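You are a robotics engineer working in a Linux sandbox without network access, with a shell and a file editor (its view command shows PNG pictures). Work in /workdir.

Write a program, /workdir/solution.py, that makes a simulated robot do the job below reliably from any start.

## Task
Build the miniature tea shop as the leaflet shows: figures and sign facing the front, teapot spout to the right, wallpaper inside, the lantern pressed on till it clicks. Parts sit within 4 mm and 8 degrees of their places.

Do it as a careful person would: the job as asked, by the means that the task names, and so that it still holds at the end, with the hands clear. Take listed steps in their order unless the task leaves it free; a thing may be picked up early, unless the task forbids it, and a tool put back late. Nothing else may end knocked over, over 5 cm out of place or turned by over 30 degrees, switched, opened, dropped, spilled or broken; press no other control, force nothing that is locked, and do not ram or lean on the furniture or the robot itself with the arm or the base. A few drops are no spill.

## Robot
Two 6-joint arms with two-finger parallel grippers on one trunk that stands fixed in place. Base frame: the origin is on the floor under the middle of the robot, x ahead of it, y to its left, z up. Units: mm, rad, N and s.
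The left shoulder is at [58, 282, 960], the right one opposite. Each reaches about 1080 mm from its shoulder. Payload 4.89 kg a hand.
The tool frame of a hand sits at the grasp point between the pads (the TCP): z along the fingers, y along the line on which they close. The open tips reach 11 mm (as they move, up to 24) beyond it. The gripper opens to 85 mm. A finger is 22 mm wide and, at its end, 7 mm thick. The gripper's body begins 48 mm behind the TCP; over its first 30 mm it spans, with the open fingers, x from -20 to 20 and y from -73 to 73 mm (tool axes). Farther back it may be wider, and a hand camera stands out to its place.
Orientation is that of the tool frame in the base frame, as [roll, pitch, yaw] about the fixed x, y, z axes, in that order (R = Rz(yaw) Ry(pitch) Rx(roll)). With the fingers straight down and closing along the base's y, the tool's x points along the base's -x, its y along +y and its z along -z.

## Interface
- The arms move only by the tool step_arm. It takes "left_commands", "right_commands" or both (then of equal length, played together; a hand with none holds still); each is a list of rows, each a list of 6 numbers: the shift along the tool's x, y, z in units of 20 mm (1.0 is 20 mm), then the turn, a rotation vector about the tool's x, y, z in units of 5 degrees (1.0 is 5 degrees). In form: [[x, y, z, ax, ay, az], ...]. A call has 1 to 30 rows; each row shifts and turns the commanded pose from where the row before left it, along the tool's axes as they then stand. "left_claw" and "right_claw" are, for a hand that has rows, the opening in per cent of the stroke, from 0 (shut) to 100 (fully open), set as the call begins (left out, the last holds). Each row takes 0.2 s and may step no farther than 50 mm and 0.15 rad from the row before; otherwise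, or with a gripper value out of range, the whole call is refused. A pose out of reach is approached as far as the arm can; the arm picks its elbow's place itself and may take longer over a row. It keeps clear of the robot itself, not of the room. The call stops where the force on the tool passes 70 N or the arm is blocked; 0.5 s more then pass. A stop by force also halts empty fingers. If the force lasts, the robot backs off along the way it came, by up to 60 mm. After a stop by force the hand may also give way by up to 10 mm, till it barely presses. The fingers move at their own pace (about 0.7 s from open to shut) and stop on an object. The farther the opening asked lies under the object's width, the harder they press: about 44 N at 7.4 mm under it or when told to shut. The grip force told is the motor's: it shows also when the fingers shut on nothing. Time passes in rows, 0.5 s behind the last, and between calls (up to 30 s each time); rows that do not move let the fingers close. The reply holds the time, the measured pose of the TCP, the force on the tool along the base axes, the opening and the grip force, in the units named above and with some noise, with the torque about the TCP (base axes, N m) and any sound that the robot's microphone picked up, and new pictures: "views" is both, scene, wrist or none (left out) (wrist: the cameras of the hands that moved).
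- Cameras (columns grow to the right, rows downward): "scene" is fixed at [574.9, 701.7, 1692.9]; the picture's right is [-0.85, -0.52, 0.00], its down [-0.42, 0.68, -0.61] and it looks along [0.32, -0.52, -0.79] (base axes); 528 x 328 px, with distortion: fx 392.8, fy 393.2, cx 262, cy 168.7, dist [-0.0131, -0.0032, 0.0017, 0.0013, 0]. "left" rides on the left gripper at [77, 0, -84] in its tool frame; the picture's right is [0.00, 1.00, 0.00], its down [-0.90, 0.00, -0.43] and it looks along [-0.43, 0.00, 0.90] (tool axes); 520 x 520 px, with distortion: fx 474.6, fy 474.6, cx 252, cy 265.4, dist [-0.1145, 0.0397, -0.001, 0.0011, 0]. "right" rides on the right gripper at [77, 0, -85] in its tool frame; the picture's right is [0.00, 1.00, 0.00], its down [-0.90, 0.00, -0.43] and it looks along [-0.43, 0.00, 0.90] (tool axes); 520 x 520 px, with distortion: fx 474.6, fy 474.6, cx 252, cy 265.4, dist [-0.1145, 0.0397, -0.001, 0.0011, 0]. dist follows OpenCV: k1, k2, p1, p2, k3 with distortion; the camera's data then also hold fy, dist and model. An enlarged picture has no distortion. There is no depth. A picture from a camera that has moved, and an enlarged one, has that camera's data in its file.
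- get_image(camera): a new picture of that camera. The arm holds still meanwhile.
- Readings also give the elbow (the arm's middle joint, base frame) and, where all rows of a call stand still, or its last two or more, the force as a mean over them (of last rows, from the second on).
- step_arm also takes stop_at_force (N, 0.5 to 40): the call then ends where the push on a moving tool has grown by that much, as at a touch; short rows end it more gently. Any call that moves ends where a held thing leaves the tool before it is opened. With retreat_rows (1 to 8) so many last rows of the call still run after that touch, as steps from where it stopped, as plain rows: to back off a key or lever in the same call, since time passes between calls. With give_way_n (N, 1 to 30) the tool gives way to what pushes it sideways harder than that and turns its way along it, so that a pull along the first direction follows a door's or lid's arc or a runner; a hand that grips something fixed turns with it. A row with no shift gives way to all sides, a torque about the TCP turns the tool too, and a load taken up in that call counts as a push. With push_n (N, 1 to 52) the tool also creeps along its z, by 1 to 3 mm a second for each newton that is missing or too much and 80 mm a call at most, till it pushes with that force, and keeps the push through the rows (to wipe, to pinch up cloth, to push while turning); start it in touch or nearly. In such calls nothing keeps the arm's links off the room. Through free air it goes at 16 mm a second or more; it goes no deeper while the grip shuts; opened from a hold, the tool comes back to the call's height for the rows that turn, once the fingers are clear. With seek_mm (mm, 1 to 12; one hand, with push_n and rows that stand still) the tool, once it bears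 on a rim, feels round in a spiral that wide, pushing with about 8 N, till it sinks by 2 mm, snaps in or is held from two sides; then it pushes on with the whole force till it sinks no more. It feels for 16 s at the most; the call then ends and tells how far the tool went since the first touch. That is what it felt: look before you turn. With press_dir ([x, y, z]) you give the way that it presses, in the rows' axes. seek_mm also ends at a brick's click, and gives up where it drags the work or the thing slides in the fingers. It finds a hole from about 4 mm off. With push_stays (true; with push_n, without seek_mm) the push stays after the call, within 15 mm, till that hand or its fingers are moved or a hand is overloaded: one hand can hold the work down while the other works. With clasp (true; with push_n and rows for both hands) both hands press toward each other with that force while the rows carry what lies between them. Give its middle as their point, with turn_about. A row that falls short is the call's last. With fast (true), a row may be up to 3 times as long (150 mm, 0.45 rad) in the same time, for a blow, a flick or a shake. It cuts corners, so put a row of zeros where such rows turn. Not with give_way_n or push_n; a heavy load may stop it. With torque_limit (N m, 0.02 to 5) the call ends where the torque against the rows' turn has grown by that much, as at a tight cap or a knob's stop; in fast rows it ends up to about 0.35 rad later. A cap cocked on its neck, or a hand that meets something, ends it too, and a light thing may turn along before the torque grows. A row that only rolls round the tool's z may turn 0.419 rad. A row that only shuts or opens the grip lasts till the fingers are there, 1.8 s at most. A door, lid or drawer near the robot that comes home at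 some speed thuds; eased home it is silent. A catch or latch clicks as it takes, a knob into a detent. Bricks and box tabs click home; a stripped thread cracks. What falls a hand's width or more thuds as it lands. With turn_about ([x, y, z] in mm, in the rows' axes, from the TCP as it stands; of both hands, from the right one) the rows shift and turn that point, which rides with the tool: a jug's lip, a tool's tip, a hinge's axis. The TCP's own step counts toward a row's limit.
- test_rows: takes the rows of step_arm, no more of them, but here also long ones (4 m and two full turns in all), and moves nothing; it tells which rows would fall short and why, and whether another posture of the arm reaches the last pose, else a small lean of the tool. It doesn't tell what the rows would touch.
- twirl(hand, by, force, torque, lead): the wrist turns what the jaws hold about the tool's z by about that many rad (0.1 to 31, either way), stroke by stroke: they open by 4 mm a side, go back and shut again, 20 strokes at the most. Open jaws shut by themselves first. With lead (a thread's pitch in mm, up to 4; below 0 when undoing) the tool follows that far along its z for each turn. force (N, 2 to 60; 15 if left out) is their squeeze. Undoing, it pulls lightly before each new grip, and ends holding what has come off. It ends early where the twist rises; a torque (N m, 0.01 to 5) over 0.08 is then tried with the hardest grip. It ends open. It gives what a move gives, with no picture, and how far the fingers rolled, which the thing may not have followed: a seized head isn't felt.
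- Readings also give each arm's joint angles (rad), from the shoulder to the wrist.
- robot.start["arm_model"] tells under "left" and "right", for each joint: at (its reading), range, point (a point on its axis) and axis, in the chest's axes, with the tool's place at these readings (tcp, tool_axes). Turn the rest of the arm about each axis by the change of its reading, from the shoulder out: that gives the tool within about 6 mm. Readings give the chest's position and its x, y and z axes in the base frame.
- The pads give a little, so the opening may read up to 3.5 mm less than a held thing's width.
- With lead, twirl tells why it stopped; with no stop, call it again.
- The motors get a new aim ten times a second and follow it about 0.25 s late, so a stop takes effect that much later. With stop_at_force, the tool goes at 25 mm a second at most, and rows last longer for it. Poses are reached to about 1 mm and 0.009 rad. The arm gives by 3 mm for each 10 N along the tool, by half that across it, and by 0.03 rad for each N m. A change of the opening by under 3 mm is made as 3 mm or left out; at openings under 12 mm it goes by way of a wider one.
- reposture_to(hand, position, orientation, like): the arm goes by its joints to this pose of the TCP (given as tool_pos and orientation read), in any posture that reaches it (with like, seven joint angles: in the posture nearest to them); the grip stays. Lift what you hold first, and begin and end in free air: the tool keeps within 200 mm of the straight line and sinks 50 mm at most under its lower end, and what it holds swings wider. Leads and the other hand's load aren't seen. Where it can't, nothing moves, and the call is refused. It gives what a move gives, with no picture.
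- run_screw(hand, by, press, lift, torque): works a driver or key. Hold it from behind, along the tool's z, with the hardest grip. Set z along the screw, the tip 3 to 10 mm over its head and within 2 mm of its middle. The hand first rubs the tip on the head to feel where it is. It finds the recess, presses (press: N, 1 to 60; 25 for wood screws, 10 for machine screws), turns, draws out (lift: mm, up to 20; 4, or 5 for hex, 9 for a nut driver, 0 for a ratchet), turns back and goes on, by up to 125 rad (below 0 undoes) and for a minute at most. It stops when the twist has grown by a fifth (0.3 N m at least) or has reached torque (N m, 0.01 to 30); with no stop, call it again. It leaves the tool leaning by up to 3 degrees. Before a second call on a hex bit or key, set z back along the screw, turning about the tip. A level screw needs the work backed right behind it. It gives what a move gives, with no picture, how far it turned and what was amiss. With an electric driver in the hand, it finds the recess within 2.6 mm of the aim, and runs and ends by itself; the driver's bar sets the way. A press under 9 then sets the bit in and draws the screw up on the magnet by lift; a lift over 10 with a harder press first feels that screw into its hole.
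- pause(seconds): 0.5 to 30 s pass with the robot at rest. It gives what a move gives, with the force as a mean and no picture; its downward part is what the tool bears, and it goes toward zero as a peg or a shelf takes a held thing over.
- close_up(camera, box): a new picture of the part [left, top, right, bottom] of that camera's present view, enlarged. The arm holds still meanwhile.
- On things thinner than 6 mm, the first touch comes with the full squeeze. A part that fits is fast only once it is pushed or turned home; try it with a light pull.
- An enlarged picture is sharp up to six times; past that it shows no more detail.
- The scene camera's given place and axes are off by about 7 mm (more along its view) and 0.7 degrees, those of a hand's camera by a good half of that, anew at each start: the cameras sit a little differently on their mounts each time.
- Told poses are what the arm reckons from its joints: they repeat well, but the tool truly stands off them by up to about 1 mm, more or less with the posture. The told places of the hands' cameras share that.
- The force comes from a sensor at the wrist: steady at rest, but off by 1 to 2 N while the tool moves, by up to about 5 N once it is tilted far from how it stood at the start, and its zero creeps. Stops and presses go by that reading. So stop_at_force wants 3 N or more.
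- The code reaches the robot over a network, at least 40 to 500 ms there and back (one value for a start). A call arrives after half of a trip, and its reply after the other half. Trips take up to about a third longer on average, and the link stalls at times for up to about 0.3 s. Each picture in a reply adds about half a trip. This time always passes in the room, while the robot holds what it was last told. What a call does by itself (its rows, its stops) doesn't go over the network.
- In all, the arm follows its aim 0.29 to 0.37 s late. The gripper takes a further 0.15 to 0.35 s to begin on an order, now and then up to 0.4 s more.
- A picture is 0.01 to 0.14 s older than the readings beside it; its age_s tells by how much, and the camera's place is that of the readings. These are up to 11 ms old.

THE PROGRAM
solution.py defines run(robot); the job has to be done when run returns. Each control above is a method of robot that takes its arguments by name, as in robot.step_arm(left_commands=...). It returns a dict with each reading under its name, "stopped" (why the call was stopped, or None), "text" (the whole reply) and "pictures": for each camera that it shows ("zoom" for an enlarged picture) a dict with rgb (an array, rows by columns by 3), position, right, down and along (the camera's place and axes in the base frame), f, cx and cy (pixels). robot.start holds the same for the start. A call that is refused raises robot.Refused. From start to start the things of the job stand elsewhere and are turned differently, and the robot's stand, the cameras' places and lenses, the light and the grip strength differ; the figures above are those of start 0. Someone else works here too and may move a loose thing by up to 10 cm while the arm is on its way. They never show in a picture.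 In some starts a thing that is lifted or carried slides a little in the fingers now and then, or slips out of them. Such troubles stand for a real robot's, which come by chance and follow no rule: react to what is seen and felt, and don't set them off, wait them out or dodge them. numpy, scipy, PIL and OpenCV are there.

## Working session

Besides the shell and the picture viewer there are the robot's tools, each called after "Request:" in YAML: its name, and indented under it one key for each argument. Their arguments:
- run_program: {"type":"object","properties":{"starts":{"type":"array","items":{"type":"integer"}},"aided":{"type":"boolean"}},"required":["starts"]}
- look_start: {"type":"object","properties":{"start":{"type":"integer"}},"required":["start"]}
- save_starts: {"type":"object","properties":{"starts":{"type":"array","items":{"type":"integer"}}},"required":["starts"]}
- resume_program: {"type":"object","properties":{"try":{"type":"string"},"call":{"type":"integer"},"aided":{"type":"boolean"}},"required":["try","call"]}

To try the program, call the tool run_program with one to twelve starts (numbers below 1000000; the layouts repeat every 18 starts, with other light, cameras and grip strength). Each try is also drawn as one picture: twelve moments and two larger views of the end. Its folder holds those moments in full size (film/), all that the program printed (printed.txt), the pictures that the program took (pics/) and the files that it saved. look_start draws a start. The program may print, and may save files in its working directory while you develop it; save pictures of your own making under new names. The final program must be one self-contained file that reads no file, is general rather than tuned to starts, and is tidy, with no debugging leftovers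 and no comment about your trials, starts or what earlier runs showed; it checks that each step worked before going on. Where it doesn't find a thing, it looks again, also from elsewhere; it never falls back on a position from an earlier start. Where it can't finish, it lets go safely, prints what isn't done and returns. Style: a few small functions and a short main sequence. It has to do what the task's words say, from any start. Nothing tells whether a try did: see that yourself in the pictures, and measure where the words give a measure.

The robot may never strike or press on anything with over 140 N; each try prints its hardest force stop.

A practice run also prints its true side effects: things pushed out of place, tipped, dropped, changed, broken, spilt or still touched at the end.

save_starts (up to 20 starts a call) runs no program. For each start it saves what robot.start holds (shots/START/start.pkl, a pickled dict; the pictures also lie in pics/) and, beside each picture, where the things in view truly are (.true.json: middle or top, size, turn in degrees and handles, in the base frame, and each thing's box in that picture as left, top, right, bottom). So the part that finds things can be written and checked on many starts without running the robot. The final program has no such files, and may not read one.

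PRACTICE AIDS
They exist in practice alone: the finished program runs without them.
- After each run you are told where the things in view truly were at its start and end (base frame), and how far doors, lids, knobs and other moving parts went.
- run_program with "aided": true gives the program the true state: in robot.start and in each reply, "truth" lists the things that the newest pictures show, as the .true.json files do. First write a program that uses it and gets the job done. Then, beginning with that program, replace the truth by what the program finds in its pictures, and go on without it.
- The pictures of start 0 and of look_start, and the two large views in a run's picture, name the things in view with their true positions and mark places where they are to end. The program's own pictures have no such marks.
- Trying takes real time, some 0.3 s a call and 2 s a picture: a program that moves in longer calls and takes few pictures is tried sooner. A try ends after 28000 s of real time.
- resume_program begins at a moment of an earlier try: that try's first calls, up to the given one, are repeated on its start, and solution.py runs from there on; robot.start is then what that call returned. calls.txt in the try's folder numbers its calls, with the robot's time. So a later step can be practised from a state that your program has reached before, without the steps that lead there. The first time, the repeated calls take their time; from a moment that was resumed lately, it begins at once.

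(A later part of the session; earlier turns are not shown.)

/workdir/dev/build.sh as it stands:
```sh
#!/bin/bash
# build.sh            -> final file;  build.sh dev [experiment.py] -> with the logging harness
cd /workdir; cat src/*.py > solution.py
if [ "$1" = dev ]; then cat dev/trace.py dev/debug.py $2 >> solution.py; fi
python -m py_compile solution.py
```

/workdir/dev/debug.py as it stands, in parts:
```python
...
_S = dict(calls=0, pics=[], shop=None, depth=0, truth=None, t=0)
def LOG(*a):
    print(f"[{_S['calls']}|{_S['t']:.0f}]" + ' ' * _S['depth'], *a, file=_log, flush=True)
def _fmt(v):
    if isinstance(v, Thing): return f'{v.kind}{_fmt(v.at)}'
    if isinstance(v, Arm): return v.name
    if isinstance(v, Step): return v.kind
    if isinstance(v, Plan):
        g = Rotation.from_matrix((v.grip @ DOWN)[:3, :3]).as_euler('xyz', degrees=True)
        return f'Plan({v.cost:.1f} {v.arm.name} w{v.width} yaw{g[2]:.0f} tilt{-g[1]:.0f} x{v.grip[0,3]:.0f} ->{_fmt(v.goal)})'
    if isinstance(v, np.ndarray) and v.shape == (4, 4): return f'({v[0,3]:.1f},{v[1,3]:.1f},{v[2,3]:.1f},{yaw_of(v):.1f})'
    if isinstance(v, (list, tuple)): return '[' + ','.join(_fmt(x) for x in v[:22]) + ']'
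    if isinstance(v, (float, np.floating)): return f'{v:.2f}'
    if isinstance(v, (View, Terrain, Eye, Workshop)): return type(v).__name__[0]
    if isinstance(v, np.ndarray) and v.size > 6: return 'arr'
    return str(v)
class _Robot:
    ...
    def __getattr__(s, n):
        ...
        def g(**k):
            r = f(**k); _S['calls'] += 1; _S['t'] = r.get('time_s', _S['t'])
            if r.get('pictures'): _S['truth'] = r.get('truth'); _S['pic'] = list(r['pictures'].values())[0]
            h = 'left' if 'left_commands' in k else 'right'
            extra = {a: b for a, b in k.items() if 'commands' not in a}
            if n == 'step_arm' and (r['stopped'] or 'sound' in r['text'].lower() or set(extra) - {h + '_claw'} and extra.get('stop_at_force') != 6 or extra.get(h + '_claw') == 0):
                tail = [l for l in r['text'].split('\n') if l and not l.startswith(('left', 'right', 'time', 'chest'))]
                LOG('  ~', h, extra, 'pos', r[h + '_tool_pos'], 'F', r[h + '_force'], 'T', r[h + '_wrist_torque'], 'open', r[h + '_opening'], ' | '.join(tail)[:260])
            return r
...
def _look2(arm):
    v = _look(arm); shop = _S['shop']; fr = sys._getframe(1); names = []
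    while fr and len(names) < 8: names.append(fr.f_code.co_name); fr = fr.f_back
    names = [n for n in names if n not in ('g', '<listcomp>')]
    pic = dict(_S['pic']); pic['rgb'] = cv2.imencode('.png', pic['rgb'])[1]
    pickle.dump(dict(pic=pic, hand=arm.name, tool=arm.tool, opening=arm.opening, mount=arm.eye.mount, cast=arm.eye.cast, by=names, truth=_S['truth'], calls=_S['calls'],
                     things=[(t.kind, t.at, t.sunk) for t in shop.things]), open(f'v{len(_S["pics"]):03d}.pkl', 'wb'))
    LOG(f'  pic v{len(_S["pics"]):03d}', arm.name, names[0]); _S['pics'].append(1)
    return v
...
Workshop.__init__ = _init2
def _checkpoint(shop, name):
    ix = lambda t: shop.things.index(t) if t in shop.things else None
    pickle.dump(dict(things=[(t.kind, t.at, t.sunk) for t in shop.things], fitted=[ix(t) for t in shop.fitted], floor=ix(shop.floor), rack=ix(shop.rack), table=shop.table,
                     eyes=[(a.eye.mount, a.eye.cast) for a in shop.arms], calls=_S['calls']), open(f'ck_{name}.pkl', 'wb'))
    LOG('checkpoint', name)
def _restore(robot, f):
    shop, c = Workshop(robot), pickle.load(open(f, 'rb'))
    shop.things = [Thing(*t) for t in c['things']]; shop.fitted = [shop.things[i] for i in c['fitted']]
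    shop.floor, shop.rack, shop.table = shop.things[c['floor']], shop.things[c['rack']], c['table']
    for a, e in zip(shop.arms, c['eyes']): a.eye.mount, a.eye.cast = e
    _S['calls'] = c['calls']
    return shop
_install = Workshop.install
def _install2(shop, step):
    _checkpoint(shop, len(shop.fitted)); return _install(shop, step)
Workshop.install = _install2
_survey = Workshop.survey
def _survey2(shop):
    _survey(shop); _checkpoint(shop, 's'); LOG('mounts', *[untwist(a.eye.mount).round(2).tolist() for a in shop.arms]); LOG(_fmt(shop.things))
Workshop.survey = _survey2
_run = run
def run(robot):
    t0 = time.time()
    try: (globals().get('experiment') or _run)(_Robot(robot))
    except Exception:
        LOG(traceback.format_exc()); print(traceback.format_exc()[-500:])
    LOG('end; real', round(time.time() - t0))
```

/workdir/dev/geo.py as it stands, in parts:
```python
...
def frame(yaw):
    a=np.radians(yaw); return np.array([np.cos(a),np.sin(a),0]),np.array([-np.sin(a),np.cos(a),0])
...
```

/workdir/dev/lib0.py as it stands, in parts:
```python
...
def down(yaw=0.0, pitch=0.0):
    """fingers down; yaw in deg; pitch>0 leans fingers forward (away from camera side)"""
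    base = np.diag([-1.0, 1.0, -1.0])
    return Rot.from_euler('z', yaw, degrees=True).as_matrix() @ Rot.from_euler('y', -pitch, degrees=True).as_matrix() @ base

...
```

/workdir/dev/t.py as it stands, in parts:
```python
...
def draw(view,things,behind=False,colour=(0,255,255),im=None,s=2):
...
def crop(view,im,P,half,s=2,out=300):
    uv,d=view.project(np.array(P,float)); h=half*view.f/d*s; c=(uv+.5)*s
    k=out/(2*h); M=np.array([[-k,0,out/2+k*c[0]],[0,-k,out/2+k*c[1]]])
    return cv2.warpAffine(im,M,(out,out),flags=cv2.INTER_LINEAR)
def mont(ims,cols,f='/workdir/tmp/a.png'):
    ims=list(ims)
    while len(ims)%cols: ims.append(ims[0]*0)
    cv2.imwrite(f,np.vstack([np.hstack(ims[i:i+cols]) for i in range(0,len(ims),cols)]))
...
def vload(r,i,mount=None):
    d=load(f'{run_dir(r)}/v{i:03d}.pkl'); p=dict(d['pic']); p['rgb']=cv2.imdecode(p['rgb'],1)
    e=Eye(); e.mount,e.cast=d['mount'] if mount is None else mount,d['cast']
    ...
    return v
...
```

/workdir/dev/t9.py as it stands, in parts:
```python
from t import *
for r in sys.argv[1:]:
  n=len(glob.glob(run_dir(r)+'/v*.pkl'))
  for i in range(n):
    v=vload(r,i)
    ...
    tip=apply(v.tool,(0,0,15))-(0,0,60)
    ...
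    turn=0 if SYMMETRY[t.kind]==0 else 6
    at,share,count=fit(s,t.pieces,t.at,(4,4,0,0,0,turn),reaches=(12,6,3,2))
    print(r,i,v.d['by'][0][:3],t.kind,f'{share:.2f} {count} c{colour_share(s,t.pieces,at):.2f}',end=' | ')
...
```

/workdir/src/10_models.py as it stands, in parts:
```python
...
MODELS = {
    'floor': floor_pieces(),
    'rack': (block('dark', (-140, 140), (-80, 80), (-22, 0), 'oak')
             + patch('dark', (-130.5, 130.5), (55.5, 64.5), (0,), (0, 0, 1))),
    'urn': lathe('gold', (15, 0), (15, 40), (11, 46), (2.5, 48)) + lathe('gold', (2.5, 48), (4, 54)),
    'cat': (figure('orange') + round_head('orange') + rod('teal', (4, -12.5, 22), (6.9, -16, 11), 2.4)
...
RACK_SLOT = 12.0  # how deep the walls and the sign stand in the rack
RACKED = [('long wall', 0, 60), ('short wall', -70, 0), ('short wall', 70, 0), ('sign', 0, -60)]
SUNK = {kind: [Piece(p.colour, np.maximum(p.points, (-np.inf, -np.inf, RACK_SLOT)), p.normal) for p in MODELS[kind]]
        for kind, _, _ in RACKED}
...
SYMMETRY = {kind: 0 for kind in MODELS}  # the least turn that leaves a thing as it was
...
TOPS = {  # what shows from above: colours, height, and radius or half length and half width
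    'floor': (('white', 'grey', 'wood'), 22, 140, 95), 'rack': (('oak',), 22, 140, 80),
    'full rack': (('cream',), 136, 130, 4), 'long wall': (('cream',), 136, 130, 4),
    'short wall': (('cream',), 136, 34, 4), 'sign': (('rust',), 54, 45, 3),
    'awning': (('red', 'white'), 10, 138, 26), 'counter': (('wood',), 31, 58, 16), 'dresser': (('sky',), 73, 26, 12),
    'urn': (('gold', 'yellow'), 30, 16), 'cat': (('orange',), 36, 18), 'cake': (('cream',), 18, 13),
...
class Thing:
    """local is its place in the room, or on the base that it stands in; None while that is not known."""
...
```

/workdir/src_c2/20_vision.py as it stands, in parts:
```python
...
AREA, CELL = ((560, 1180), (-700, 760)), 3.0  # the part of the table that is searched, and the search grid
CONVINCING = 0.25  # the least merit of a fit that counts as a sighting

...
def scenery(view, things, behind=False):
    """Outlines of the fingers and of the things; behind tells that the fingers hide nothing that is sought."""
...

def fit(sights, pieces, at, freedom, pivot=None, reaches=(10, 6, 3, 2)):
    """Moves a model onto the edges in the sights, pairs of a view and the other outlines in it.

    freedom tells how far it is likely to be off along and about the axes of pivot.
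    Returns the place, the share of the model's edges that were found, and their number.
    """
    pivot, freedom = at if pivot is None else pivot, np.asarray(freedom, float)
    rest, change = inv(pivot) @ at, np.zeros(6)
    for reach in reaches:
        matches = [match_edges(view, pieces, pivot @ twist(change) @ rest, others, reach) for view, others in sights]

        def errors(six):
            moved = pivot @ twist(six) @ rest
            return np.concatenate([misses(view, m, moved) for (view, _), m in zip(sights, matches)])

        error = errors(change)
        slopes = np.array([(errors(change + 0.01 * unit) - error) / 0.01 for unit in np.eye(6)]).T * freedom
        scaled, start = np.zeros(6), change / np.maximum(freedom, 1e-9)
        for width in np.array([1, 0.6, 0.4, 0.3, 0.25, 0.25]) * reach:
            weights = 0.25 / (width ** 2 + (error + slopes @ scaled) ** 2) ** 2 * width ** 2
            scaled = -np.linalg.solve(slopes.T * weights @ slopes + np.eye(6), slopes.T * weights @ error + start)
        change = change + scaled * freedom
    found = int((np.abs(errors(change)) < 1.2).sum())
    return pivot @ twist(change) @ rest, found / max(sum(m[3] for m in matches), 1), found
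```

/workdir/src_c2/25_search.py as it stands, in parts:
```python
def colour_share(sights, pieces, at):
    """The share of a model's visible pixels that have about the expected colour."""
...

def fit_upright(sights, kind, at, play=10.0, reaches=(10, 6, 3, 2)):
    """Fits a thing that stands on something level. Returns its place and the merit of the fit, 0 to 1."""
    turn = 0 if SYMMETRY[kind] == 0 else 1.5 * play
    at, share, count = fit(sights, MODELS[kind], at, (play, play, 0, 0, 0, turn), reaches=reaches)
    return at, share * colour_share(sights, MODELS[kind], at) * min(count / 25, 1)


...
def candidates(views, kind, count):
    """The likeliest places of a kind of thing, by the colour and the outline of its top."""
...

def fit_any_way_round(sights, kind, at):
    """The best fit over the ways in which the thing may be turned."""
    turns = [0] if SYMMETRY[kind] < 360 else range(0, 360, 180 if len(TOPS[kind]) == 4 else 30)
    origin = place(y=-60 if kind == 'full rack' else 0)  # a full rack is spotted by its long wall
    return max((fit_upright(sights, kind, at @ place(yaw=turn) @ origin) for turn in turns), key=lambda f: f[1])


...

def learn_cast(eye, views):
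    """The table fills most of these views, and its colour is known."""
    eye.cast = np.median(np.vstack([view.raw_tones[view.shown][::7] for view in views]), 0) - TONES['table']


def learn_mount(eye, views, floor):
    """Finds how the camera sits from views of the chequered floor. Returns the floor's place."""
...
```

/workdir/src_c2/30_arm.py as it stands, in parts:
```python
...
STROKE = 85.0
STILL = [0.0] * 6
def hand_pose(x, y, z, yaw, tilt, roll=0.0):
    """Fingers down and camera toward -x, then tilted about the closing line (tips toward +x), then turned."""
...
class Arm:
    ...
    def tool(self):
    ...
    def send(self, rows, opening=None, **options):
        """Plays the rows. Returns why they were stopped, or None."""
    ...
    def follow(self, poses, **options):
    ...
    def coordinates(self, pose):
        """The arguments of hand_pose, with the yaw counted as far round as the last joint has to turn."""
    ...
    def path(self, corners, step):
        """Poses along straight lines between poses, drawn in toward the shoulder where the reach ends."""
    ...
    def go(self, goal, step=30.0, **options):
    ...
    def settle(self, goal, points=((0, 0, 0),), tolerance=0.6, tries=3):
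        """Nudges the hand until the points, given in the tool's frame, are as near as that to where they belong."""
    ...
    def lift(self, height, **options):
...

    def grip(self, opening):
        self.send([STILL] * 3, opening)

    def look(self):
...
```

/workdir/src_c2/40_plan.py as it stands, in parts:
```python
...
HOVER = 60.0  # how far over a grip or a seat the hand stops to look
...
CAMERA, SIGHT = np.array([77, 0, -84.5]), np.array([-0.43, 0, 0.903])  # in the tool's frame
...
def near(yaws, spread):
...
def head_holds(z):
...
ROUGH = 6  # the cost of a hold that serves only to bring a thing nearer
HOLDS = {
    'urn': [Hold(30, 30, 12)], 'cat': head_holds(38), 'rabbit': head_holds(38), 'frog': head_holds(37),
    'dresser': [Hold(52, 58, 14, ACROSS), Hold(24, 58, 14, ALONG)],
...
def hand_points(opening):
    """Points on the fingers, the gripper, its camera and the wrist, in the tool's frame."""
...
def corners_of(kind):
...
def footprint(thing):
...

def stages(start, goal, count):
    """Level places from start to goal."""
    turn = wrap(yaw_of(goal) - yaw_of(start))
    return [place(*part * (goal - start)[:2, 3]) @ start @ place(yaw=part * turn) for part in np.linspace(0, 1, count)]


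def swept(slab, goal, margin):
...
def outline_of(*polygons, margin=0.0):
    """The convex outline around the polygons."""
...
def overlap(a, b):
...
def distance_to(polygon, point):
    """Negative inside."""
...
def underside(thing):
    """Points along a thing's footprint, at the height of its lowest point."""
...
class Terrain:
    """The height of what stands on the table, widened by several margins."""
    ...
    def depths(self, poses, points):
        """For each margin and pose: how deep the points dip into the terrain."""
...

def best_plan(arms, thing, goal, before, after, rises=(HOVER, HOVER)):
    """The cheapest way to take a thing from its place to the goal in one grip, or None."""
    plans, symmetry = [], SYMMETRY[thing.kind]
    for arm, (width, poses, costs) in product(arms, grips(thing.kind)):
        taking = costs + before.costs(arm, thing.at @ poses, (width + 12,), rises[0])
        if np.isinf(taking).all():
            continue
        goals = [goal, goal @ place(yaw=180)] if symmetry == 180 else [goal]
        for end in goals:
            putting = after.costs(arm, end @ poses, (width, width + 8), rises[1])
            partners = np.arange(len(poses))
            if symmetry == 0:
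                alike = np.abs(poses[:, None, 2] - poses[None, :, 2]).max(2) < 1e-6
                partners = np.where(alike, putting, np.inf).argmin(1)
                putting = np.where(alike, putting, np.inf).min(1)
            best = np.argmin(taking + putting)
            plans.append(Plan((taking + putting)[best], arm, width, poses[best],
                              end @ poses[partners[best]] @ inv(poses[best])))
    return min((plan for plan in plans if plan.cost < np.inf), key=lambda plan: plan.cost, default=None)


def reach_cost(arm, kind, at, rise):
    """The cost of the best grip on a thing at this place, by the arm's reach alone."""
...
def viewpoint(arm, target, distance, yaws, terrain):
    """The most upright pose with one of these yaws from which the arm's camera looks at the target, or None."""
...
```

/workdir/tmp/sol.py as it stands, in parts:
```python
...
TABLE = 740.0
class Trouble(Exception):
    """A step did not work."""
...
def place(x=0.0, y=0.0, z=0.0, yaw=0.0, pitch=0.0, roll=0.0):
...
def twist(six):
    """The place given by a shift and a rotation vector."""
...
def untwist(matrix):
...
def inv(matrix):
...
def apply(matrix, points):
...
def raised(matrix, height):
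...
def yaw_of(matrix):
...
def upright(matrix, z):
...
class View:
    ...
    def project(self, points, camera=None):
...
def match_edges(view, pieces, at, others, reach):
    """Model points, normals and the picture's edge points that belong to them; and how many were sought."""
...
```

```bash
cd /workdir; python - <<'E'
p='src/25_search.py'; s=open(p).read()
s=s.replace('''def fit_upright(sights, kind, at, play=10.0, reaches=(10, 6, 3, 2)):
    """Fits a thing that stands on something level. Returns its place and the merit of the fit, 0 to 1."""
    turn = 0 if SYMMETRY[kind] == 0 else 1.5 * play
    at, share, count = fit(sights, MODELS[kind], at, (play, play, 0, 0, 0, turn), reaches=reaches)
    return at, share * colour_share(sights, MODELS[kind], at) * min(count / 25, 1)
''','''def fit_upright(sights, thing, at, play=10.0):
    """Fits a thing that stands on something level. Returns its place and the merit of the fit, 0 to 1."""
    turn = 0 if SYMMETRY[thing.kind] == 0 else 1.5 * play
    at, share, count = fit(sights, thing.pieces, at, (play, play, 0, 0, 0, turn))
    return at, share * colour_share(sights, thing.pieces, at) * min(count / 25, 1)
''')
a=s.index('def fit_any_way_round'); b=s.index('def learn_cast')
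s=s[:a]+'''def fit_any_way_round(sights, thing, at):
    """The best fit over the ways in which the thing may be turned."""
    turns = [0] if SYMMETRY[thing.kind] < 360 else range(0, 360, 180 if len(TOPS[thing.kind]) == 4 else 30)
    origin = place(y=-60 if thing.kind == 'full rack' else 0)  # a full rack is spotted by its long wall
    return max((fit_upright(sights, thing, at @ place(yaw=turn) @ origin) for turn in turns), key=lambda f: f[1])


def detect(views, sought, known):
    """Seeks things on the table among the known ones, and gives each that it finds its place."""
    sights, fits, kinds = [(view, scenery(view, known)) for view in views], [], [thing.kind for thing in sought]
    for kind in sorted(set(kinds)):
        for at in candidates(views, kind, 2 + kinds.count(kind)):
            fits.append((kind, *fit_any_way_round(sights, Thing(kind), at)))
    for kind, at, merit in sorted(fits, key=lambda entry: -entry[2]):
        taken = any(np.linalg.norm((thing.at - at)[:2, 3]) < 20 for thing in known + sought if thing.known)
        waiting = [thing for thing in sought if thing.kind == kind and not thing.known]
        if merit > CONVINCING and waiting and not taken:
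            waiting[0].at = at


'''+s[b:]
open(p,'w').write(s)
p='src/20_vision.py'; s=open(p).read()
s=s.replace("def fit(sights, pieces, at, freedom, pivot=None, reaches=(10, 6, 3, 2)):","def fit(sights, pieces, at, freedom, pivot=None):").replace("    for reach in reaches:\n","    for reach in (11, 6, 3, 2):\n")
open(p,'w').write(s)
E
cat > src/50_shop.py <<'E'
# ---------------------------------------------------------------- the job

@dataclass
class Step:
    """A part and its seat on the floor or the awning; engage is how far it slides on; rise, how high it comes in."""
    kind: str
    seat: np.ndarray
    engage: float = 9.0
    rise: float = HOVER
    on: str = 'floor'


LEAFLET = [
    Step('urn', place(80, 54)), Step('cat', place(0, 52)), Step('dresser', place(-78, 55)),
    Step('counter', place(0, 6)), Step('cake', place(38, 6, 31)), Step('teapot', place(-38, 6, 31)),
    Step('stool', place(-108, -60)), Step('table', place(-62, -60)), Step('stool', place(-16, -60)),
    Step('frog', place(-108, -60, 18)), Step('rabbit', place(-16, -60, 18)),
    Step('plant pot', place(52, -64)), Step('lamp post', place(112, -64)),
    Step('bush', place(52, -64, 31)), Step('lantern', place(112, -64, 66)),
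    Step('long wall', place(0, 82, -14), 14, 100), Step('short wall', place(-126, 42, -14, 90), 14, 100),
    Step('short wall', place(126, 42, -14, -90), 14, 100), Step('awning', place(0, 42, 112), 10, 40),
    Step('sign', place(0, 0, -2), 12, 40, 'awning')]
SURVEY = {'right': ((860, -390, 540, 155, -25), (860, -130, 540, 175, -25), (950, -200, 480, 10, 12)),
          'left': ((860, 450, 540, -150, -25), (860, 170, 540, -170, -25), (960, 380, 520, 0, 20))}
TRIES = 6


@dataclass
class Load:
    """A thing in a hand: its place in the tool's frame, and where a free fit to the hand's picture puts it."""
    thing: Thing
    held: np.ndarray
    seen: np.ndarray


class Workshop:
    def __init__(self, robot):
        self.right, self.left = self.arms = Arm(robot, 'right'), Arm(robot, 'left')
        self.floor, self.rack = Thing('floor'), Thing('rack')
        self.things = ([self.floor, self.rack] + [Thing(step.kind) for step in LEAFLET if step.kind not in SUNK]
                       + [Thing(kind, place(x, y, -RACK_SLOT), self.rack) for kind, x, y in RACKED])
        self.fitted, self.table = [], None

    def others(self, *but):
        return [thing for thing in self.things if thing.known and thing not in but]

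    def loose(self, *kinds):
        """The parts that are not yet in the shop, of these kinds or of all."""
        return [thing for thing in self.things[2:] if thing not in self.fitted and (thing.kind in kinds or not kinds)]

    def support(self, step):
        return next(thing for thing in self.things if thing.kind == step.on)

    # ---- moving about

    def travel(self, arm, goal, load=None, opening=None):
        """Goes up, across everything on the table, and down."""
        points, carried = hand_points(round(arm.opening if opening is None else opening)), load and load.thing
        if load:
            points = np.vstack([points, apply(inv(arm.tool), underside(Thing(carried.kind, arm.tool @ load.held)))])
        level = max(arm.aim[2, 3], goal[2, 3])
        ends = [raised(pose, level - pose[2, 3]) for pose in (arm.aim, goal)]
        dip = Terrain(self.others(carried)).depths(arm.path(ends, 8), points)[-1].max()
        ends = [raised(pose, max(0, dip + 15)) for pose in ends]
        stopped = arm.follow(arm.path([arm.aim, ends[0], ends[0], ends[1], ends[1], goal], 35), opening=opening)
        if stopped or np.linalg.norm((arm.tool - goal)[:3, 3]) > 10:
            raise Trouble(f'the {arm.name} hand did not get through ({stopped})')

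    def park(self, arm):
        pose = hand_pose(480, 560 * arm.side, 1080, 0, 0)
        if np.linalg.norm((arm.tool - pose)[:3, 3]) > 20:
            self.travel(arm, pose)

    def call_up(self, arm):
        """Gets the other arm out of this one's way."""
        self.park(self.left if arm is self.right else self.right)

    def nearest_arm(self, point):
        return min(self.arms, key=lambda arm: np.linalg.norm(arm.base - point[:2]))

    # ---- looking

    def sights(self, views, thing):
        return [(view, scenery(view, self.others(thing))) for view in views]

    def views_of(self, arm, target, distance, yaws, count):
        """Up to count pictures of a point, with the hand near the first of the yaws that the arm can manage."""
        self.call_up(arm)
        terrain = Terrain(self.others())
        poses = [viewpoint(arm, target, distance, near([yaw * arm.side], 20), terrain) for yaw in yaws]
        views = []
        for pose in sorted([pose for pose in poses if pose is not None][:count], key=lambda p: arm.coordinates(p)[3]):
            self.travel(arm, pose, opening=STROKE)
            views.append(arm.look())
        return views

    def overview(self, arm):
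        self.call_up(arm)
        views = []
        for x, y, distance, yaw, tilt in SURVEY[arm.name]:
            self.travel(arm, hand_pose(x, y, TABLE, yaw, tilt) @ place(*-(CAMERA + distance * SIGHT)), opening=STROKE)
            views.append(arm.look())
        learn_cast(arm.eye, views[:2])
        return views

    def seek(self, things, views):
        """Finds those of the things whose places are not known, from closer by if the views do not show them."""
        for spot in [None] + [(x, y, TABLE) for y in (-380, -130, 120, 400) for x in (730, 950)]:
            missing = [thing for thing in things if not thing.known and not thing.base]
            if spot and missing:
                views = self.views_of(self.nearest_arm(spot), spot, 380, (0, -150, -60, 60), 2)
            full = Thing('full rack')
            if self.rack in missing and len(self.loose(*SUNK)) == len(RACKED):
                missing[missing.index(self.rack)] = full
            detect(views, missing, self.others())
            self.rack.local = full.local if full.known else self.rack.local
        missing = [thing.kind for thing in things if not thing.known]
        if missing:
            raise Trouble(f'not found: {", ".join(missing)}')

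    def survey(self):
        """Finds the floor, checks both cameras on it, and then finds all else."""
        views = self.overview(self.right) + self.overview(self.left)
        self.seek([self.floor], views)
        for arm in (self.left, self.right):
            close = self.views_of(arm, self.floor.at[:3, 3], 330, (20, -40, -100, -165, 90), 5)
            self.floor.at = learn_mount(arm.eye, close, self.floor.at)
            views += close[::2]
        self.seek(self.things, views)
        for thing in self.loose(*SUNK):
            thing.at = fit_any_way_round(self.sights(views, thing), thing, thing.at)[0]
        self.table = outline_of(*map(footprint, self.things))

    def take_stock(self):
        """Looks the table over and finds whatever is no longer where it was."""
        views = self.overview(self.right) + self.overview(self.left)
        for thing in [self.floor, self.rack] + self.loose():
            if thing.known and not self.refit(thing, views) and not thing.base:
                thing.local = None
        self.seek(self.things, views)

    def refit(self, thing, views):
        """Corrects a thing's place by the views. Tells whether it is there."""
        at, merit = fit_upright(self.sights(views, thing), thing, thing.at, 4)
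        if merit > CONVINCING:
            thing.at = at
        return merit > CONVINCING

    def study(self, thing):
        """Looks at a thing from several sides to tell just where it is and which way it faces."""
        middle = apply(thing.at, corners_of(thing.kind).mean(0))
        distance = 150 + 2 * np.linalg.norm(np.ptp(corners_of(thing.kind), axis=0)) ** 0.85
        views = self.views_of(self.nearest_arm(middle), middle, distance, (0, -120, 120, -180, -60, 60), 3)
        at, merit = fit_any_way_round(self.sights(views, thing), thing, thing.at) if views else (None, 0)
        if merit < CONVINCING:
            raise Trouble(f'the {thing.kind} is not where it should be')
        thing.at = at

    # ---- taking and putting

    def seize(self, thing, plan):
        """Closes the fingers on a thing where it stands."""
        arm, planned = plan.arm, thing.at
        self.call_up(arm)
        self.travel(arm, raised(planned @ plan.grip, HOVER), opening=plan.width + 12)
        if not self.refit(thing, [arm.look()]) or np.linalg.norm((thing.at - planned)[:2, 3]) > 6:
            raise Trouble(f'the {thing.kind} is not where it was')
        pose = thing.at @ plan.grip
        arm.go(raised(pose, 35))
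        if arm.go(pose, step=5, stop_at_force=6):
            raise Trouble(f'something is in the way to the {thing.kind}')
        arm.settle(pose)
        arm.grip(0)
        if not holds(plan):
            self.let_go(plan)
            raise Trouble(f'the fingers did not close on the {thing.kind}')

    def in_hand(self, view, thing, held, freedom):
        """Fits a thing in the fingers. Returns its place in the tool's frame."""
        sights = [(view, scenery(view, self.others(thing), behind=True))]
        return inv(view.tool) @ fit(sights, thing.pieces, view.tool @ held, freedom)[0]

    def take(self, thing, plan):
        arm = plan.arm
        self.seize(thing, plan)
        squared = twist(untwist(inv(arm.tool) @ thing.at @ plan.grip) * (1, 0, 1, 0, 1, 0)) @ inv(plan.grip)
        view = arm.look()
        held = self.in_hand(view, thing, squared, (1.5, 1.5, 0, 0, 0, 4 * (SYMMETRY[thing.kind] > 0)))
        load = Load(thing, held, self.in_hand(view, thing, held, SLIDING))
        if arm.lift(16, step=4) or arm.lift(HOVER - 16, step=15) or not holds(plan):
            raise Trouble(f'the {thing.kind} slipped out of the fingers')
        return load

    def inspect(self, arm, load, support):
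        """Checks on the load, which may have slid, and on what it is to stand on. Returns the latter's place."""
        view, thing = arm.look(), load.thing
        home, carried = thing.local, Thing(thing.kind, arm.tool @ load.held)
        sights = [(view, scenery(view, self.others(support, thing) + [carried]))]
        at, share, _ = fit(sights, support.pieces, support.at, (3, 3, 0.7, 0.15, 0.15, 1))
        if share < 0.5:
            raise Trouble(f'the {support.kind} is not where it was')
        support.at = upright(at, support.at[2, 3])
        sights = [(view, scenery(view, self.others(thing), behind=True))]
        seen = inv(view.tool) @ fit(sights, carried.pieces, view.tool @ load.seen, SLIDING)[0]
        foot = foot_of(thing.kind)
        if np.linalg.norm(apply(seen, foot) - apply(load.seen, foot), axis=1).max() > 1.5:
            load.held, load.seen = seen @ inv(load.seen) @ load.held, seen
        return at

    def lower(self, arm, load, goal, engage):
        """Slides the load onto its seat, feeling for it if need be. Tells whether it got there."""
        pose = goal @ inv(load.held)
        arm.go(raised(pose, engage + 3), step=10, stop_at_force=7)
        arm.settle(raised(pose, engage + 3), apply(load.held, foot_of(load.thing.kind)))
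        arm.go(raised(pose, -2), step=1.5, stop_at_force=7)
        if engage and arm.tool[2, 3] - pose[2, 3] > 3:
            arm.press(10, seek_mm=4)
        return arm.tool[2, 3] - pose[2, 3] < max(engage / 2, 4)

    def let_go(self, plan):
        plan.arm.grip(plan.width + 8)
        plan.arm.lift(20, step=7)
        plan.arm.lift(HOVER - 20)

    def deliver(self, load, plan, goal, engage=0.0, support=None):
        """Brings the load to the goal, which lies on the table or on a support."""
        arm, seat = plan.arm, support and inv(support.at) @ goal
        for _ in range(3):
            self.travel(arm, raised(goal @ inv(load.held), engage + 22), load)
            if support:
                goal = self.inspect(arm, load, support) @ seat
            arrived = self.lower(arm, load, goal, engage)
            if not holds(plan):
                raise Trouble(f'the {load.thing.kind} slipped out of the fingers')
            if arrived:
                return
            arm.go(raised(goal @ inv(load.held), engage + 22), step=5)
        raise Trouble(f'the {load.thing.kind} does not go into its place')

    def carry(self, thing, plan, step=None):
        """Moves a thing by a plan, to a spot on the table or into a step's seat; failing that, puts it back."""
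        support = step and self.support(step)
        seat = inv(support.at) @ plan.goal if step else plan.goal
        load = self.take(thing, plan)
        try:
            self.deliver(load, plan, plan.goal, step.engage if step else 0, support)
        except Trouble:
            if holds(plan):
                self.deliver(load, plan, thing.at, RACK_SLOT if thing.base else 0, thing.base)
                self.let_go(plan)
            raise
        if step and step.kind == 'lantern':
            self.click(plan.arm)
        self.let_go(plan)
        thing.local, thing.base = seat, support
        if not self.refit(thing, [plan.arm.look()]):
            self.study(thing)

    def click(self, arm):
        for force in (12, 24, 36, 48):
            arm.press(force)
            if 'click' in arm.reply['text']:
                return

    # ---- making room and getting within reach

    def free_places(self, thing, keep_off):
        """Places on the table with room for the thing and the fingers, the handiest first."""
        taken, places = [footprint(other) for other in self.others(thing)] + list(keep_off), []
        low, high = self.table.min(0), self.table.max(0)
        for x, y in product(np.arange(low[0], high[0], 15), np.arange(low[1], high[1], 15)):
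            if distance_to(self.table, (x, y)) > -12 or min(distance_to(other, (x, y)) for other in taken) < 25:
                continue
            for turn in range(0, SYMMETRY[thing.kind] or 1, 45):
                moved = Thing(thing.kind, place(x, y, TABLE, yaw_of(thing.at) + turn))
                shape = footprint(moved)
                room = [margin for margin in (14, 22, 32)
                        if not any(overlap(outline_of(shape, margin=margin), other) for other in taken)]
                if room and max(distance_to(self.table, corner) for corner in shape) < 10:
                    way = np.linalg.norm((moved.at - thing.at)[:2, 3])
                    places.append((way / 300 + 0.1 * (turn > 0) - 0.5 * len(room), moved.at))
        return places

    def relay_plan(self, thing, step=None, keep_off=()):
        """A plan that puts a thing on a free spot; with a step, one from where it can be taken to its seat."""
        before, after = Terrain(self.others()), Terrain(self.others(thing))
        seat, arms = step and self.support(step).at @ step.seat, [self.nearest_arm(thing.at[:2, 3])]
        if step:
            arms.append(min(self.arms, key=lambda arm: reach_cost(arm, thing.kind, seat, step.rise)))

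        def handiness(entry):
            return entry[0] + max(0, max(np.linalg.norm(arm.base - entry[1][:2, 3]) for arm in arms) - 860) / 40

        for _, goal in sorted(self.free_places(thing, keep_off), key=handiness)[:400:3]:
            plan = best_plan(self.arms, thing, goal, before, after)
            onward = plan and step and best_plan(self.arms, Thing(thing.kind, plan.goal), seat, after, after, step.rise)
            if plan and (not step or onward and onward.cost < ROUGH):
                return plan
        raise Trouble(f'there is no way to move the {thing.kind}')

    def slide(self, slab, handle, goal):
        """Clears the way, then draws the floor or the rack over the table by something fixed in it."""
        if np.linalg.norm(footprint_shift(slab, goal)) < 8:
            return
        lane = swept(slab, goal, 10)
        for thing in self.loose():
            if not thing.base and overlap(footprint(thing), lane):
                self.carry(thing, self.relay_plan(thing, keep_off=[lane]))
        plan = best_plan(self.arms, handle, goal @ inv(slab.at) @ handle.at, Terrain(self.others()), Terrain([]))
        if not plan:
            raise Trouble(f'there is no grip to draw the {slab.kind} by')
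        self.seize(handle, plan)
        arm, start = plan.arm, plan.arm.tool
        arm.follow([at @ inv(slab.at) @ arm.aim for at in stages(slab.at, goal, 30)[1:]], stop_at_force=25)
        slab.at = upright(arm.tool @ inv(start) @ slab.at, slab.at[2, 3])
        self.let_go(plan)
        self.study(slab)
        if footprint_shift(slab, goal) > 15:
            raise Trouble(f'the {slab.kind} did not come along')

    def floor_goal(self):
        """The place for the floor that has all seats within reach, with the least to be cleared away."""
        loose = [(footprint(thing), 3 if thing.kind == 'awning' else 1) for thing in self.loose() if not thing.base]
        rack, rack_lane = footprint(self.rack), swept(self.rack, place(-110) @ self.rack.at, 5)
        gap = min(6, min(distance_to(a, corner) for a, b in permutations([rack, footprint(self.floor)])
                         for corner in b) - 1)
        best = (np.inf, self.floor.at)
        for x, y, turn in product(range(0, -221, -10), range(-120, 121, 15), (0, -14, 14, -28, 28)):
            moved, stays = Thing('floor', place(x, y) @ self.floor.at @ place(yaw=turn)), x == y == turn == 0
            shape, lane = footprint(moved), swept(self.floor, moved.at, 10)
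            if not stays and (overlap(swept(self.floor, moved.at, gap), rack)
                              or lane[:, 0].min() < self.table[:, 0].min() - 10):
                continue
            cost = 3 * overlap(shape, rack_lane) + (not stays) * (
                1 + np.hypot(x, y) / 300 + abs(turn) / 30 + sum(n for other, n in loose if overlap(other, lane)))
            for step in LEAFLET[:-1]:
                seat = moved.at @ step.seat
                if step.kind not in SUNK and step.kind != 'awning':
                    cost += min(1.5, (max(np.linalg.norm(self.right.base - seat[:2, 3]) - 890, 0) / 130) ** 2)
                elif cost < best[0]:
                    cost += 2 * reach_cost(self.left, step.kind, seat, step.rise)
            if cost < best[0]:
                best = (cost, moved.at)
        return best[1]

    def rack_goal(self):
        """The place for the rack that has the walls within reach."""
        best = (np.inf, self.rack.at)
        for x, y in product(range(0, -171, -10), range(-30, 91, 15)):
            goal, stays = place(x, y) @ self.rack.at, x == y == 0
            if not stays and overlap(swept(self.rack, goal, 5), footprint(self.floor)):
                continue
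            blocked = any(overlap(swept(self.rack, goal, 10), footprint(thing)) for thing in self.loose('awning'))
            cost = (not stays) * (1 + np.hypot(x, y) / 300 + 3 * blocked)
            cost += sum(2 * reach_cost(self.left, thing.kind, place(x, y) @ thing.at, HOVER)
                        for thing in self.loose(*SUNK))
            if cost < best[0]:
                best = (cost, goal)
        return best[1]

    # ---- the steps

    def fetch_floor(self):
        self.slide(self.floor, self.floor, self.floor_goal())

    def move_rack(self, goal=None):
        self.slide(self.rack, self.loose('sign')[0], self.rack_goal() if goal is None else goal)

    def direct_plan(self, thing, step):
        plan = best_plan(self.arms, thing, self.support(step).at @ step.seat, Terrain(self.others()),
                         Terrain(self.others(thing)), step.rise)
        return plan if plan and plan.cost < ROUGH else None

    def install(self, step):
        thing = self.loose(step.kind)[0]
        if SYMMETRY[thing.kind] == 360 and not thing.base:
            self.study(thing)
        if not self.direct_plan(thing, step) and not thing.base:
            self.carry(thing, self.relay_plan(thing, step))
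        plan = self.direct_plan(thing, step)
        if not plan:
            raise Trouble(f'there is no grip that brings the {thing.kind} to its seat')
        self.carry(thing, plan, step)
        self.fitted.append(thing)

    def withdraw(self):
        """Takes the hands up from the work."""
        for arm in self.arms:
            if arm.tool[2, 3] < TABLE + 200:
                arm.lift(HOVER, step=15)

    def attempt(self, action, *arguments):
        """Does one part of the job; after a mishap it looks the table over and begins that part again."""
        for tries_left in reversed(range(TRIES)):
            try:
                if tries_left < TRIES - 1 and self.table is not None:
                    self.take_stock()
                return action(*arguments)
            except Trouble as trouble:
                print(f'Mishap: {trouble}.')
                self.withdraw()
                if not tries_left:
                    raise


def holds(plan):
    return plan.width - 4.5 < plan.arm.opening < plan.width + 3


def run(robot):
    shop = Workshop(robot)
    try:
        shop.attempt(shop.survey)
        shop.attempt(shop.fetch_floor)
        for step in LEAFLET:
            if step.kind == 'long wall':
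                rack_home = shop.rack.at
                shop.attempt(shop.move_rack)
            if step.kind == 'awning':
                shop.attempt(shop.move_rack, rack_home)
            shop.attempt(shop.install, step)
    except (Trouble, robot.Refused) as trouble:
        print(f'Stopped: {trouble}. Not fitted: {", ".join(thing.kind for thing in shop.loose())}.')
    for arm in shop.arms:
        shop.park(arm)
E
python - <<'E'
p='/workdir/src/50_shop.py'; s=open(p).read()
s=s.replace("np.linalg.norm(footprint_shift(slab, goal)) < 8","footprint_shift(slab, goal) < 8")
s=s.replace("        home, carried = thing.local, Thing(thing.kind, arm.tool @ load.held)\n","        carried = Thing(thing.kind, arm.tool @ load.held)\n")
s=s.replace("TRIES = 6\n","TRIES = 6\nSLIDING = (2, 2, 2, 2, 2, 2)  # how far a thing may slide and turn in the fingers\n")
open(p,'w').write(s)
p='/workdir/src/40_plan.py'; s=open(p).read()
s=s.replace('''def stages(start''','''def foot_of(kind):
    """The ends of a thing's foot, or its middle if it is round."""
    half = 0 if SYMMETRY[kind] == 0 else corners_of(kind)[:, 0].max()
    return np.array([(-half, 0, 0), (half, 0, 0)])


def footprint_shift(thing, goal):
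    """How far a thing's corners are from where they would be at the goal."""
    return np.linalg.norm(apply(thing.at, corners_of(thing.kind)) - apply(goal, corners_of(thing.kind)), axis=1).max()


def stages(start''')
s=s.replace("def best_plan(arms, thing, goal, before, after, rises=(HOVER, HOVER)):","def best_plan(arms, thing, goal, before, after, rise=HOVER):")
s=s.replace("(width + 12,), rises[0])","(width + 12,))").replace("(width, width + 8), rises[1])","(width, width + 8), rise)")
s=s.replace("'frog': head_holds(37)","'frog': head_holds(37)")
open(p,'w').write(s)
p='/workdir/src/30_arm.py'; s=open(p).read()
s=s.replace('''    def grip(self, opening):''','''    def press(self, force, **options):
        """Pushes straight down."""
        self.send([STILL] * 4, push_n=force, press_dir=(-self.aim[2, :3]).tolist(), **options)
        self.aim = self.tool

    def grip(self, opening):''')
open(p,'w').write(s)

p='/workdir/dev/debug.py'; s=open(p).read()
s=s.replace("if isinstance(v, Thing): return f'{v.kind}{_fmt(v.at)}'","if isinstance(v, Thing): return f'{v.kind}{_fmt(v.at) if v.known else None}'\n    if isinstance(v, Load): return 'L' + str(np.r_[v.held[:3, 3]].round(1))")
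s=s.replace("things=[(t.kind, t.at, t.sunk) for t in shop.things]), open(f'v","things=[(t.kind, t.at, t.pieces is not MODELS[t.kind]) for t in shop.others()]), open(f'v")
a=s.index("def _checkpoint"); b=s.index("_install = ")
s=s[:a]+'''def _checkpoint(shop, name):
    ix = lambda t: shop.things.index(t) if t in shop.things else None
    pickle.dump(dict(things=[(t.kind, t.local, ix(t.base)) for t in shop.things], fitted=[ix(t) for t in shop.fitted], table=shop.table,
                     eyes=[(a.eye.mount, a.eye.cast) for a in shop.arms], calls=_S['calls']), open(f'ck_{name}.pkl', 'wb'))
    LOG('checkpoint', name)
def _restore(robot, f):
    shop, c = Workshop(robot), pickle.load(open(f, 'rb'))
    for t, (k, local, base) in zip(shop.things, c['things']): t.local, t.base = local, None if base is None else shop.things[base]
    shop.fitted, shop.table = [shop.things[i] for i in c['fitted']], c['table']
    for a, e in zip(shop.arms, c['eyes']): a.eye.mount, a.eye.cast = e
    _S['calls'] = c['calls']
    return shop
_inspect = Workshop.inspect
def _inspect2(shop, arm, load, support):
    old, before, fit0, out = load.seen, support.at, globals()['fit'], []
    def spy(*a, **k): out.append(fit0(*a, **k)); return out[-1]
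    globals()['fit'] = spy
    try: at = _inspect(shop, arm, load, support)
    finally: globals()['fit'] = fit0
    LOG('  inspect', support.kind, untwist(inv(before) @ at), f'{out[0][1]:.2f}', 'slid' if load.seen is not old else 'still', untwist(inv(old) @ inv(arm.tool) @ out[1][0]), f'{out[1][1]:.2f}')
    return at
Workshop.inspect = _inspect2
_lower = Workshop.lower
def _lower2(shop, arm, load, goal, engage):
    r = _lower(shop, arm, load, goal, engage); LOG('  lowered', load.thing.kind, r, untwist(inv(goal) @ arm.tool @ load.held)); return r
Workshop.lower = _lower2
_fu = fit_upright
def fit_upright(*a, **k):
    r = _fu(*a, **k); _S['merit'] = r[1]; return r
_refit = Workshop.refit
def _refit2(shop, thing, views):
    b = thing.at; r = _refit(shop, thing, views); d = untwist(inv(b) @ thing.at)
    if len(views) == 1 or not r or abs(d).max() > 3: LOG('  refit', _fmt(thing), f"m{_S['merit']:.2f} d{d[[0, 1, 5]]}" + ('' if r else ' FAILED'))
    return r
Workshop.refit = _refit2
'''+s[b:]
s=s.replace("""            if r.get('pictures'): _S['truth'] = r.get('truth'); _S['pic'] = list(r['pictures'].values())[0]
""","""            if r.get('pictures'): _S['truth'] = r.get('truth'); _S['pic'] = list(r['pictures'].values())[0]
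            odd = [l for l in r['text'].split('\\n') if l and not l.startswith(('left', 'right', 'time', 'chest'))]
""").replace("(r['stopped'] or 'sound' in r['text'].lower() or set(extra) - {h + '_claw'} and extra.get('stop_at_force') != 6 or extra.get(h + '_claw') == 0)","(r['stopped'] or odd or 'push_n' in k or extra.get(h + '_claw') == 0)")
s=s.replace("""extra = {a: b for a, b in k.items() if 'commands' not in a}""","""extra = {a: b for a, b in k.items() if 'commands' not in a and a != 'press_dir'}""")
s=s.replace("' | '.join(tail)[:260])","' | '.join(tail).replace('the commanded pose', 'cp').replace('the force on the tool changed by as much as was asked; cp now lies on the row\\'s line, as far along as the tool got', 'touch')[:260])")
open(p,'w').write(s)
open('/workdir/dev/trace.py','w').write("\nTRACE = 'install slide study seize take_stock relay_plan= floor_goal= rack_goal= learn_mount='\n")
E
bash dev/build.sh dev; cd dev; sed -i 's/,reaches=(12,6,3,2)//' t9.py; python t9.py 014 016
```

```text
014 0 sei counter 0.86 358 c0.53 | 014 3 car counter 0.86 343 c0.70 | 014 4 sei cake 0.71 128 c0.71 | 014 7 car cake 0.67 116 c0.79 | 014 11 sei teapot 0.77 81 c0.71 | 014 14 car teapot 0.89 98 c0.74 | 014 15 sei stool 0.77 135 c0.83 | 014 18 car stool 0.65 113 c0.78 | 014 19 sei table 0.85 150 c0.73 | 014 22 car table 0.69 75 c0.86 | 014 23 sei stool 0.77 141 c0.76 | 014 26 car stool 0.67 108 c0.71 | 014 30 sei frog 0.84 209 c0.84 | 014 33 car frog 0.82 192 c0.82 | 014 37 sei rabbit 0.86 199 c0.87 | 014 40 car rabbit 0.86 200 c0.84 | 014 41 sei plant pot 0.86 162 c0.78 | 014 44 car plant pot 0.91 172 c0.67 | 014 45 sei lamp post 0.62 60 c0.75 | 014 48 car lamp post 0.80 79 c0.84 | 014 49 sei bush 0.90 113 c0.90 | 014 52 car bush 0.94 117 c0.93 | 014 53 sei lantern 0.75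 104 c0.73 | 014 56 car lantern 0.82 114 c0.82 | 
016 0 sei long wall 1.00 428 c0.86 | 016 4 exp long wall 0.80 278 c0.72 | 016 5 sei short wall 0.74 153 c0.86 | 016 8 exp short wall 0.18 37 c0.18 | 016 9 sei short wall 0.84 154 c0.75 | 016 13 exp short wall 0.76 158 c0.68 | 016 14 sei awning 0.90 1037 c0.80 | 016 18 exp awning 0.12 137 c0.40 | 016 19 sei sign 0.39 87 c0.59 | 
```

```bash
cd /workdir/dev; python - <<'E'
from t import *
v=vload('016',19); t=[t for t in v.things if t.kind=='sign'][0]
s=[(v,scenery(v,[o for o in v.things if o is not t]))]
at,share,c=fit(s,t.pieces,t.at,(4,4,0,0,0,6)); print(untwist(inv(t.at)@at),share); t.at=at
im=draw(v,[t],s=4); m=match_edges(v,t.pieces,at,s[0][1],2)
for p in m[2]: cv2.circle(im,tuple(int(round(x)) for x in (p+.5)*4-.5),2,(0,0,255),-1)
P=apply(at,(0,0,40)); a=crop(v,im,P,55,4,800)
uv=v.project(apply(at,(0,0,44)))[0].astype(int); print(v.rgb[uv[1],uv[0]-12:uv[0]+12:2].astype(int).tolist(), v.eye.cast)
z=cv2.imread(sorted(glob.glob('/workdir/runs/016_start31/pics/*left*.png'))[-1])
mont([a],1)
E
```

```text
[0.67 0.45 0.   0.   0.   0.46] 0.3918918918918919
[[85, 69, 55], [85, 70, 57], [55, 44, 34], [80, 60, 47], [88, 62, 47], [87, 61, 47], [86, 60, 45], [86, 60, 43], [88, 61, 46], [70, 48, 34], [64, 48, 35], [65, 51, 37]] [0.01 0.01 0.  ]
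```

View /workdir/tmp/a.png

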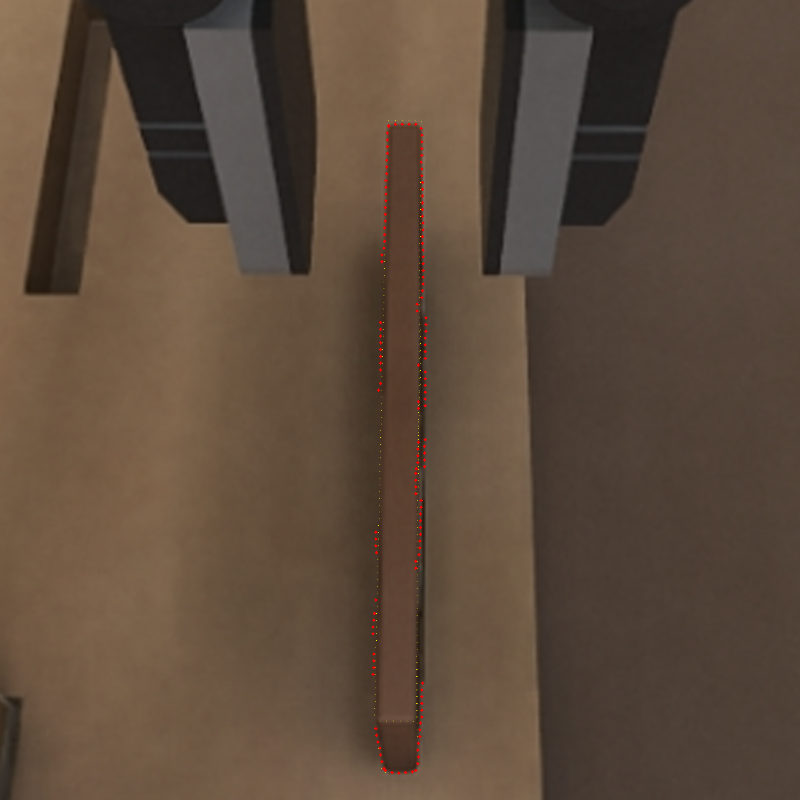

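```bash
cd /workdir; python - <<'E'
p='/workdir/src/50_shop.py'; s=open(p).read()
s=s.replace("""        if merit > CONVINCING:
            thing.at = at
        return merit > CONVINCING
""","""        if merit > PLAUSIBLE:
            thing.at = at
        return merit > PLAUSIBLE
""").replace("        if merit < CONVINCING:\n            raise Trouble(f'the {thing.kind} is not where it should be')","        if merit < PLAUSIBLE:\n            raise Trouble(f'the {thing.kind} is not where it should be')")
open(p,'w').write(s)
p='/workdir/src/20_vision.py'; s=open(p).read()
s=s.replace("CONVINCING = 0.25  # the least merit of a fit that counts as a sighting","CONVINCING, PLAUSIBLE = 0.25, 0.14  # the least merit of a fit that finds a thing, and of one that confirms it")
open(p,'w').write(s)
E
cat > tmp/x.py <<'E'
def experiment(robot):
    shop = Workshop(robot)
    shop.attempt(shop.survey)
    shop.attempt(shop.fetch_floor)
    for step in [LEAFLET[12]] + LEAFLET[14:]:
        if step.kind == 'long wall':
            rack_home = shop.rack.at
            shop.attempt(shop.move_rack)
        if step.kind == 'awning':
            shop.attempt(shop.move_rack, rack_home)
        shop.attempt(shop.install, step)
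    for arm in shop.arms: shop.park(arm)
E
bash dev/build.sh dev tmp/x.py; cat dev/t8.py | head -30; cd dev; python - <<'E'
from t import *
L=load('/workdir/tmp/lay0.pkl')
for i,l in (L.items() if isinstance(L,dict) else enumerate(L)):
    print(i,[(t[0],t[1][:2,3].round().tolist(),round(yaw_of(t[1]))) for t in l if t[0] in('rack','floor')])
E
```

```text
from t import *
L=load('/workdir/tmp/lay0.pkl')
rob=NS(start={})
for a in (Arm(rob,'right'),Arm(rob,'left')):
    P=np.array([hand_pose(x,y,TABLE,yaw,tilt)@place(*-(CAMERA+d*SIGHT)) for x,y,d,yaw,tilt in SURVEY[a.name]]+[hand_pose(480, 560 * a.side, 1080, 0, 0)])
    print(P[:,:3,3].round().tolist(),reachable(a.side,P),posture(a.side,P)[0])
def shop_of(i):
    s=Workshop(rob); th=[Thing(k,a) for k,a in L[i] if k!='lantern']
    w=[t for t in th if t.kind=='long wall'][0]; th.remove(w)
    s.rack=Thing('rack',w.at@place(0,-60,12)); s.floor=[t for t in th if t.kind=='floor'][0]
    for t in th:
        if t.kind=='awning' and i in(1,6,7,15): t.at=place(720,400,740,85)
    s.things=th+[s.rack]+[Thing(k,s.rack.at@place(x,y,-12),True) for k,x,y in RACKED]
    s.table=outline_of(*map(footprint,s.things)); return s
if __name__=='__main__':
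  for i in range(18):
    t0=time.time(); s=shop_of(i); g=s.floor_goal(); lane=swept(s.floor,g,10); sh=(g-s.floor.at)[:2,3]; tu=round(wrap(yaw_of(g)-yaw_of(s.floor.at)))
    bl=[t.kind for t in s.things if t.kind in ON_TABLE and overlap(footprint(t),lane)] if sh.any() or tu else []
    s.floor.at=g
    rg=s.rack_goal(); rs=(rg-s.rack.at)[:2,3]
    print(i,sh,tu,s.floor.at[:2,3],bl,[round(float(reach_cost(s.left,st.kind,s.floor.at@st.seat,st.rise)),1) for st in LEAFLET[15:]],'rack',rs,[round(float(reach_cost(s.left,t.kind,place(*rs)@t.at,60)),1) for t in s.things if t.sunk],round(time.time()-t0,1))
0 [('floor', [908.0, 104.0], -88)]
1 [('floor', [864.0, -40.0], -87)]
2 [('floor', [820.0, 47.0], -30)]
3 [('floor', [897.0, 149.0], -91)]
4 [('floor', [890.0, 60.0], -87)]
5 [('floor', [919.0, 31.0], -90)]
6 [('floor', [856.0, 49.0], -156)]
7 [('floor', [907.0, 91.0], -88)]
8 [('floor', [883.0, 47.0], -88)]
9 [('floor', [889.0, -6.0], -91)]
10 [('floor', [794.0, 64.0], -177)]
11 [('floor', [915.0, 126.0], -91)]
12 [('floor', [903.0, 55.0], -175)]
13 [('floor', [857.0, 111.0], -85)]
14 [('floor', [818.0, 94.0], 96)]
15 [('floor', [876.0, 155.0], -89)]
16 [('floor', [858.0, 55.0], -29)]
17 [('floor', [827.0, 21.0], -12)]
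```

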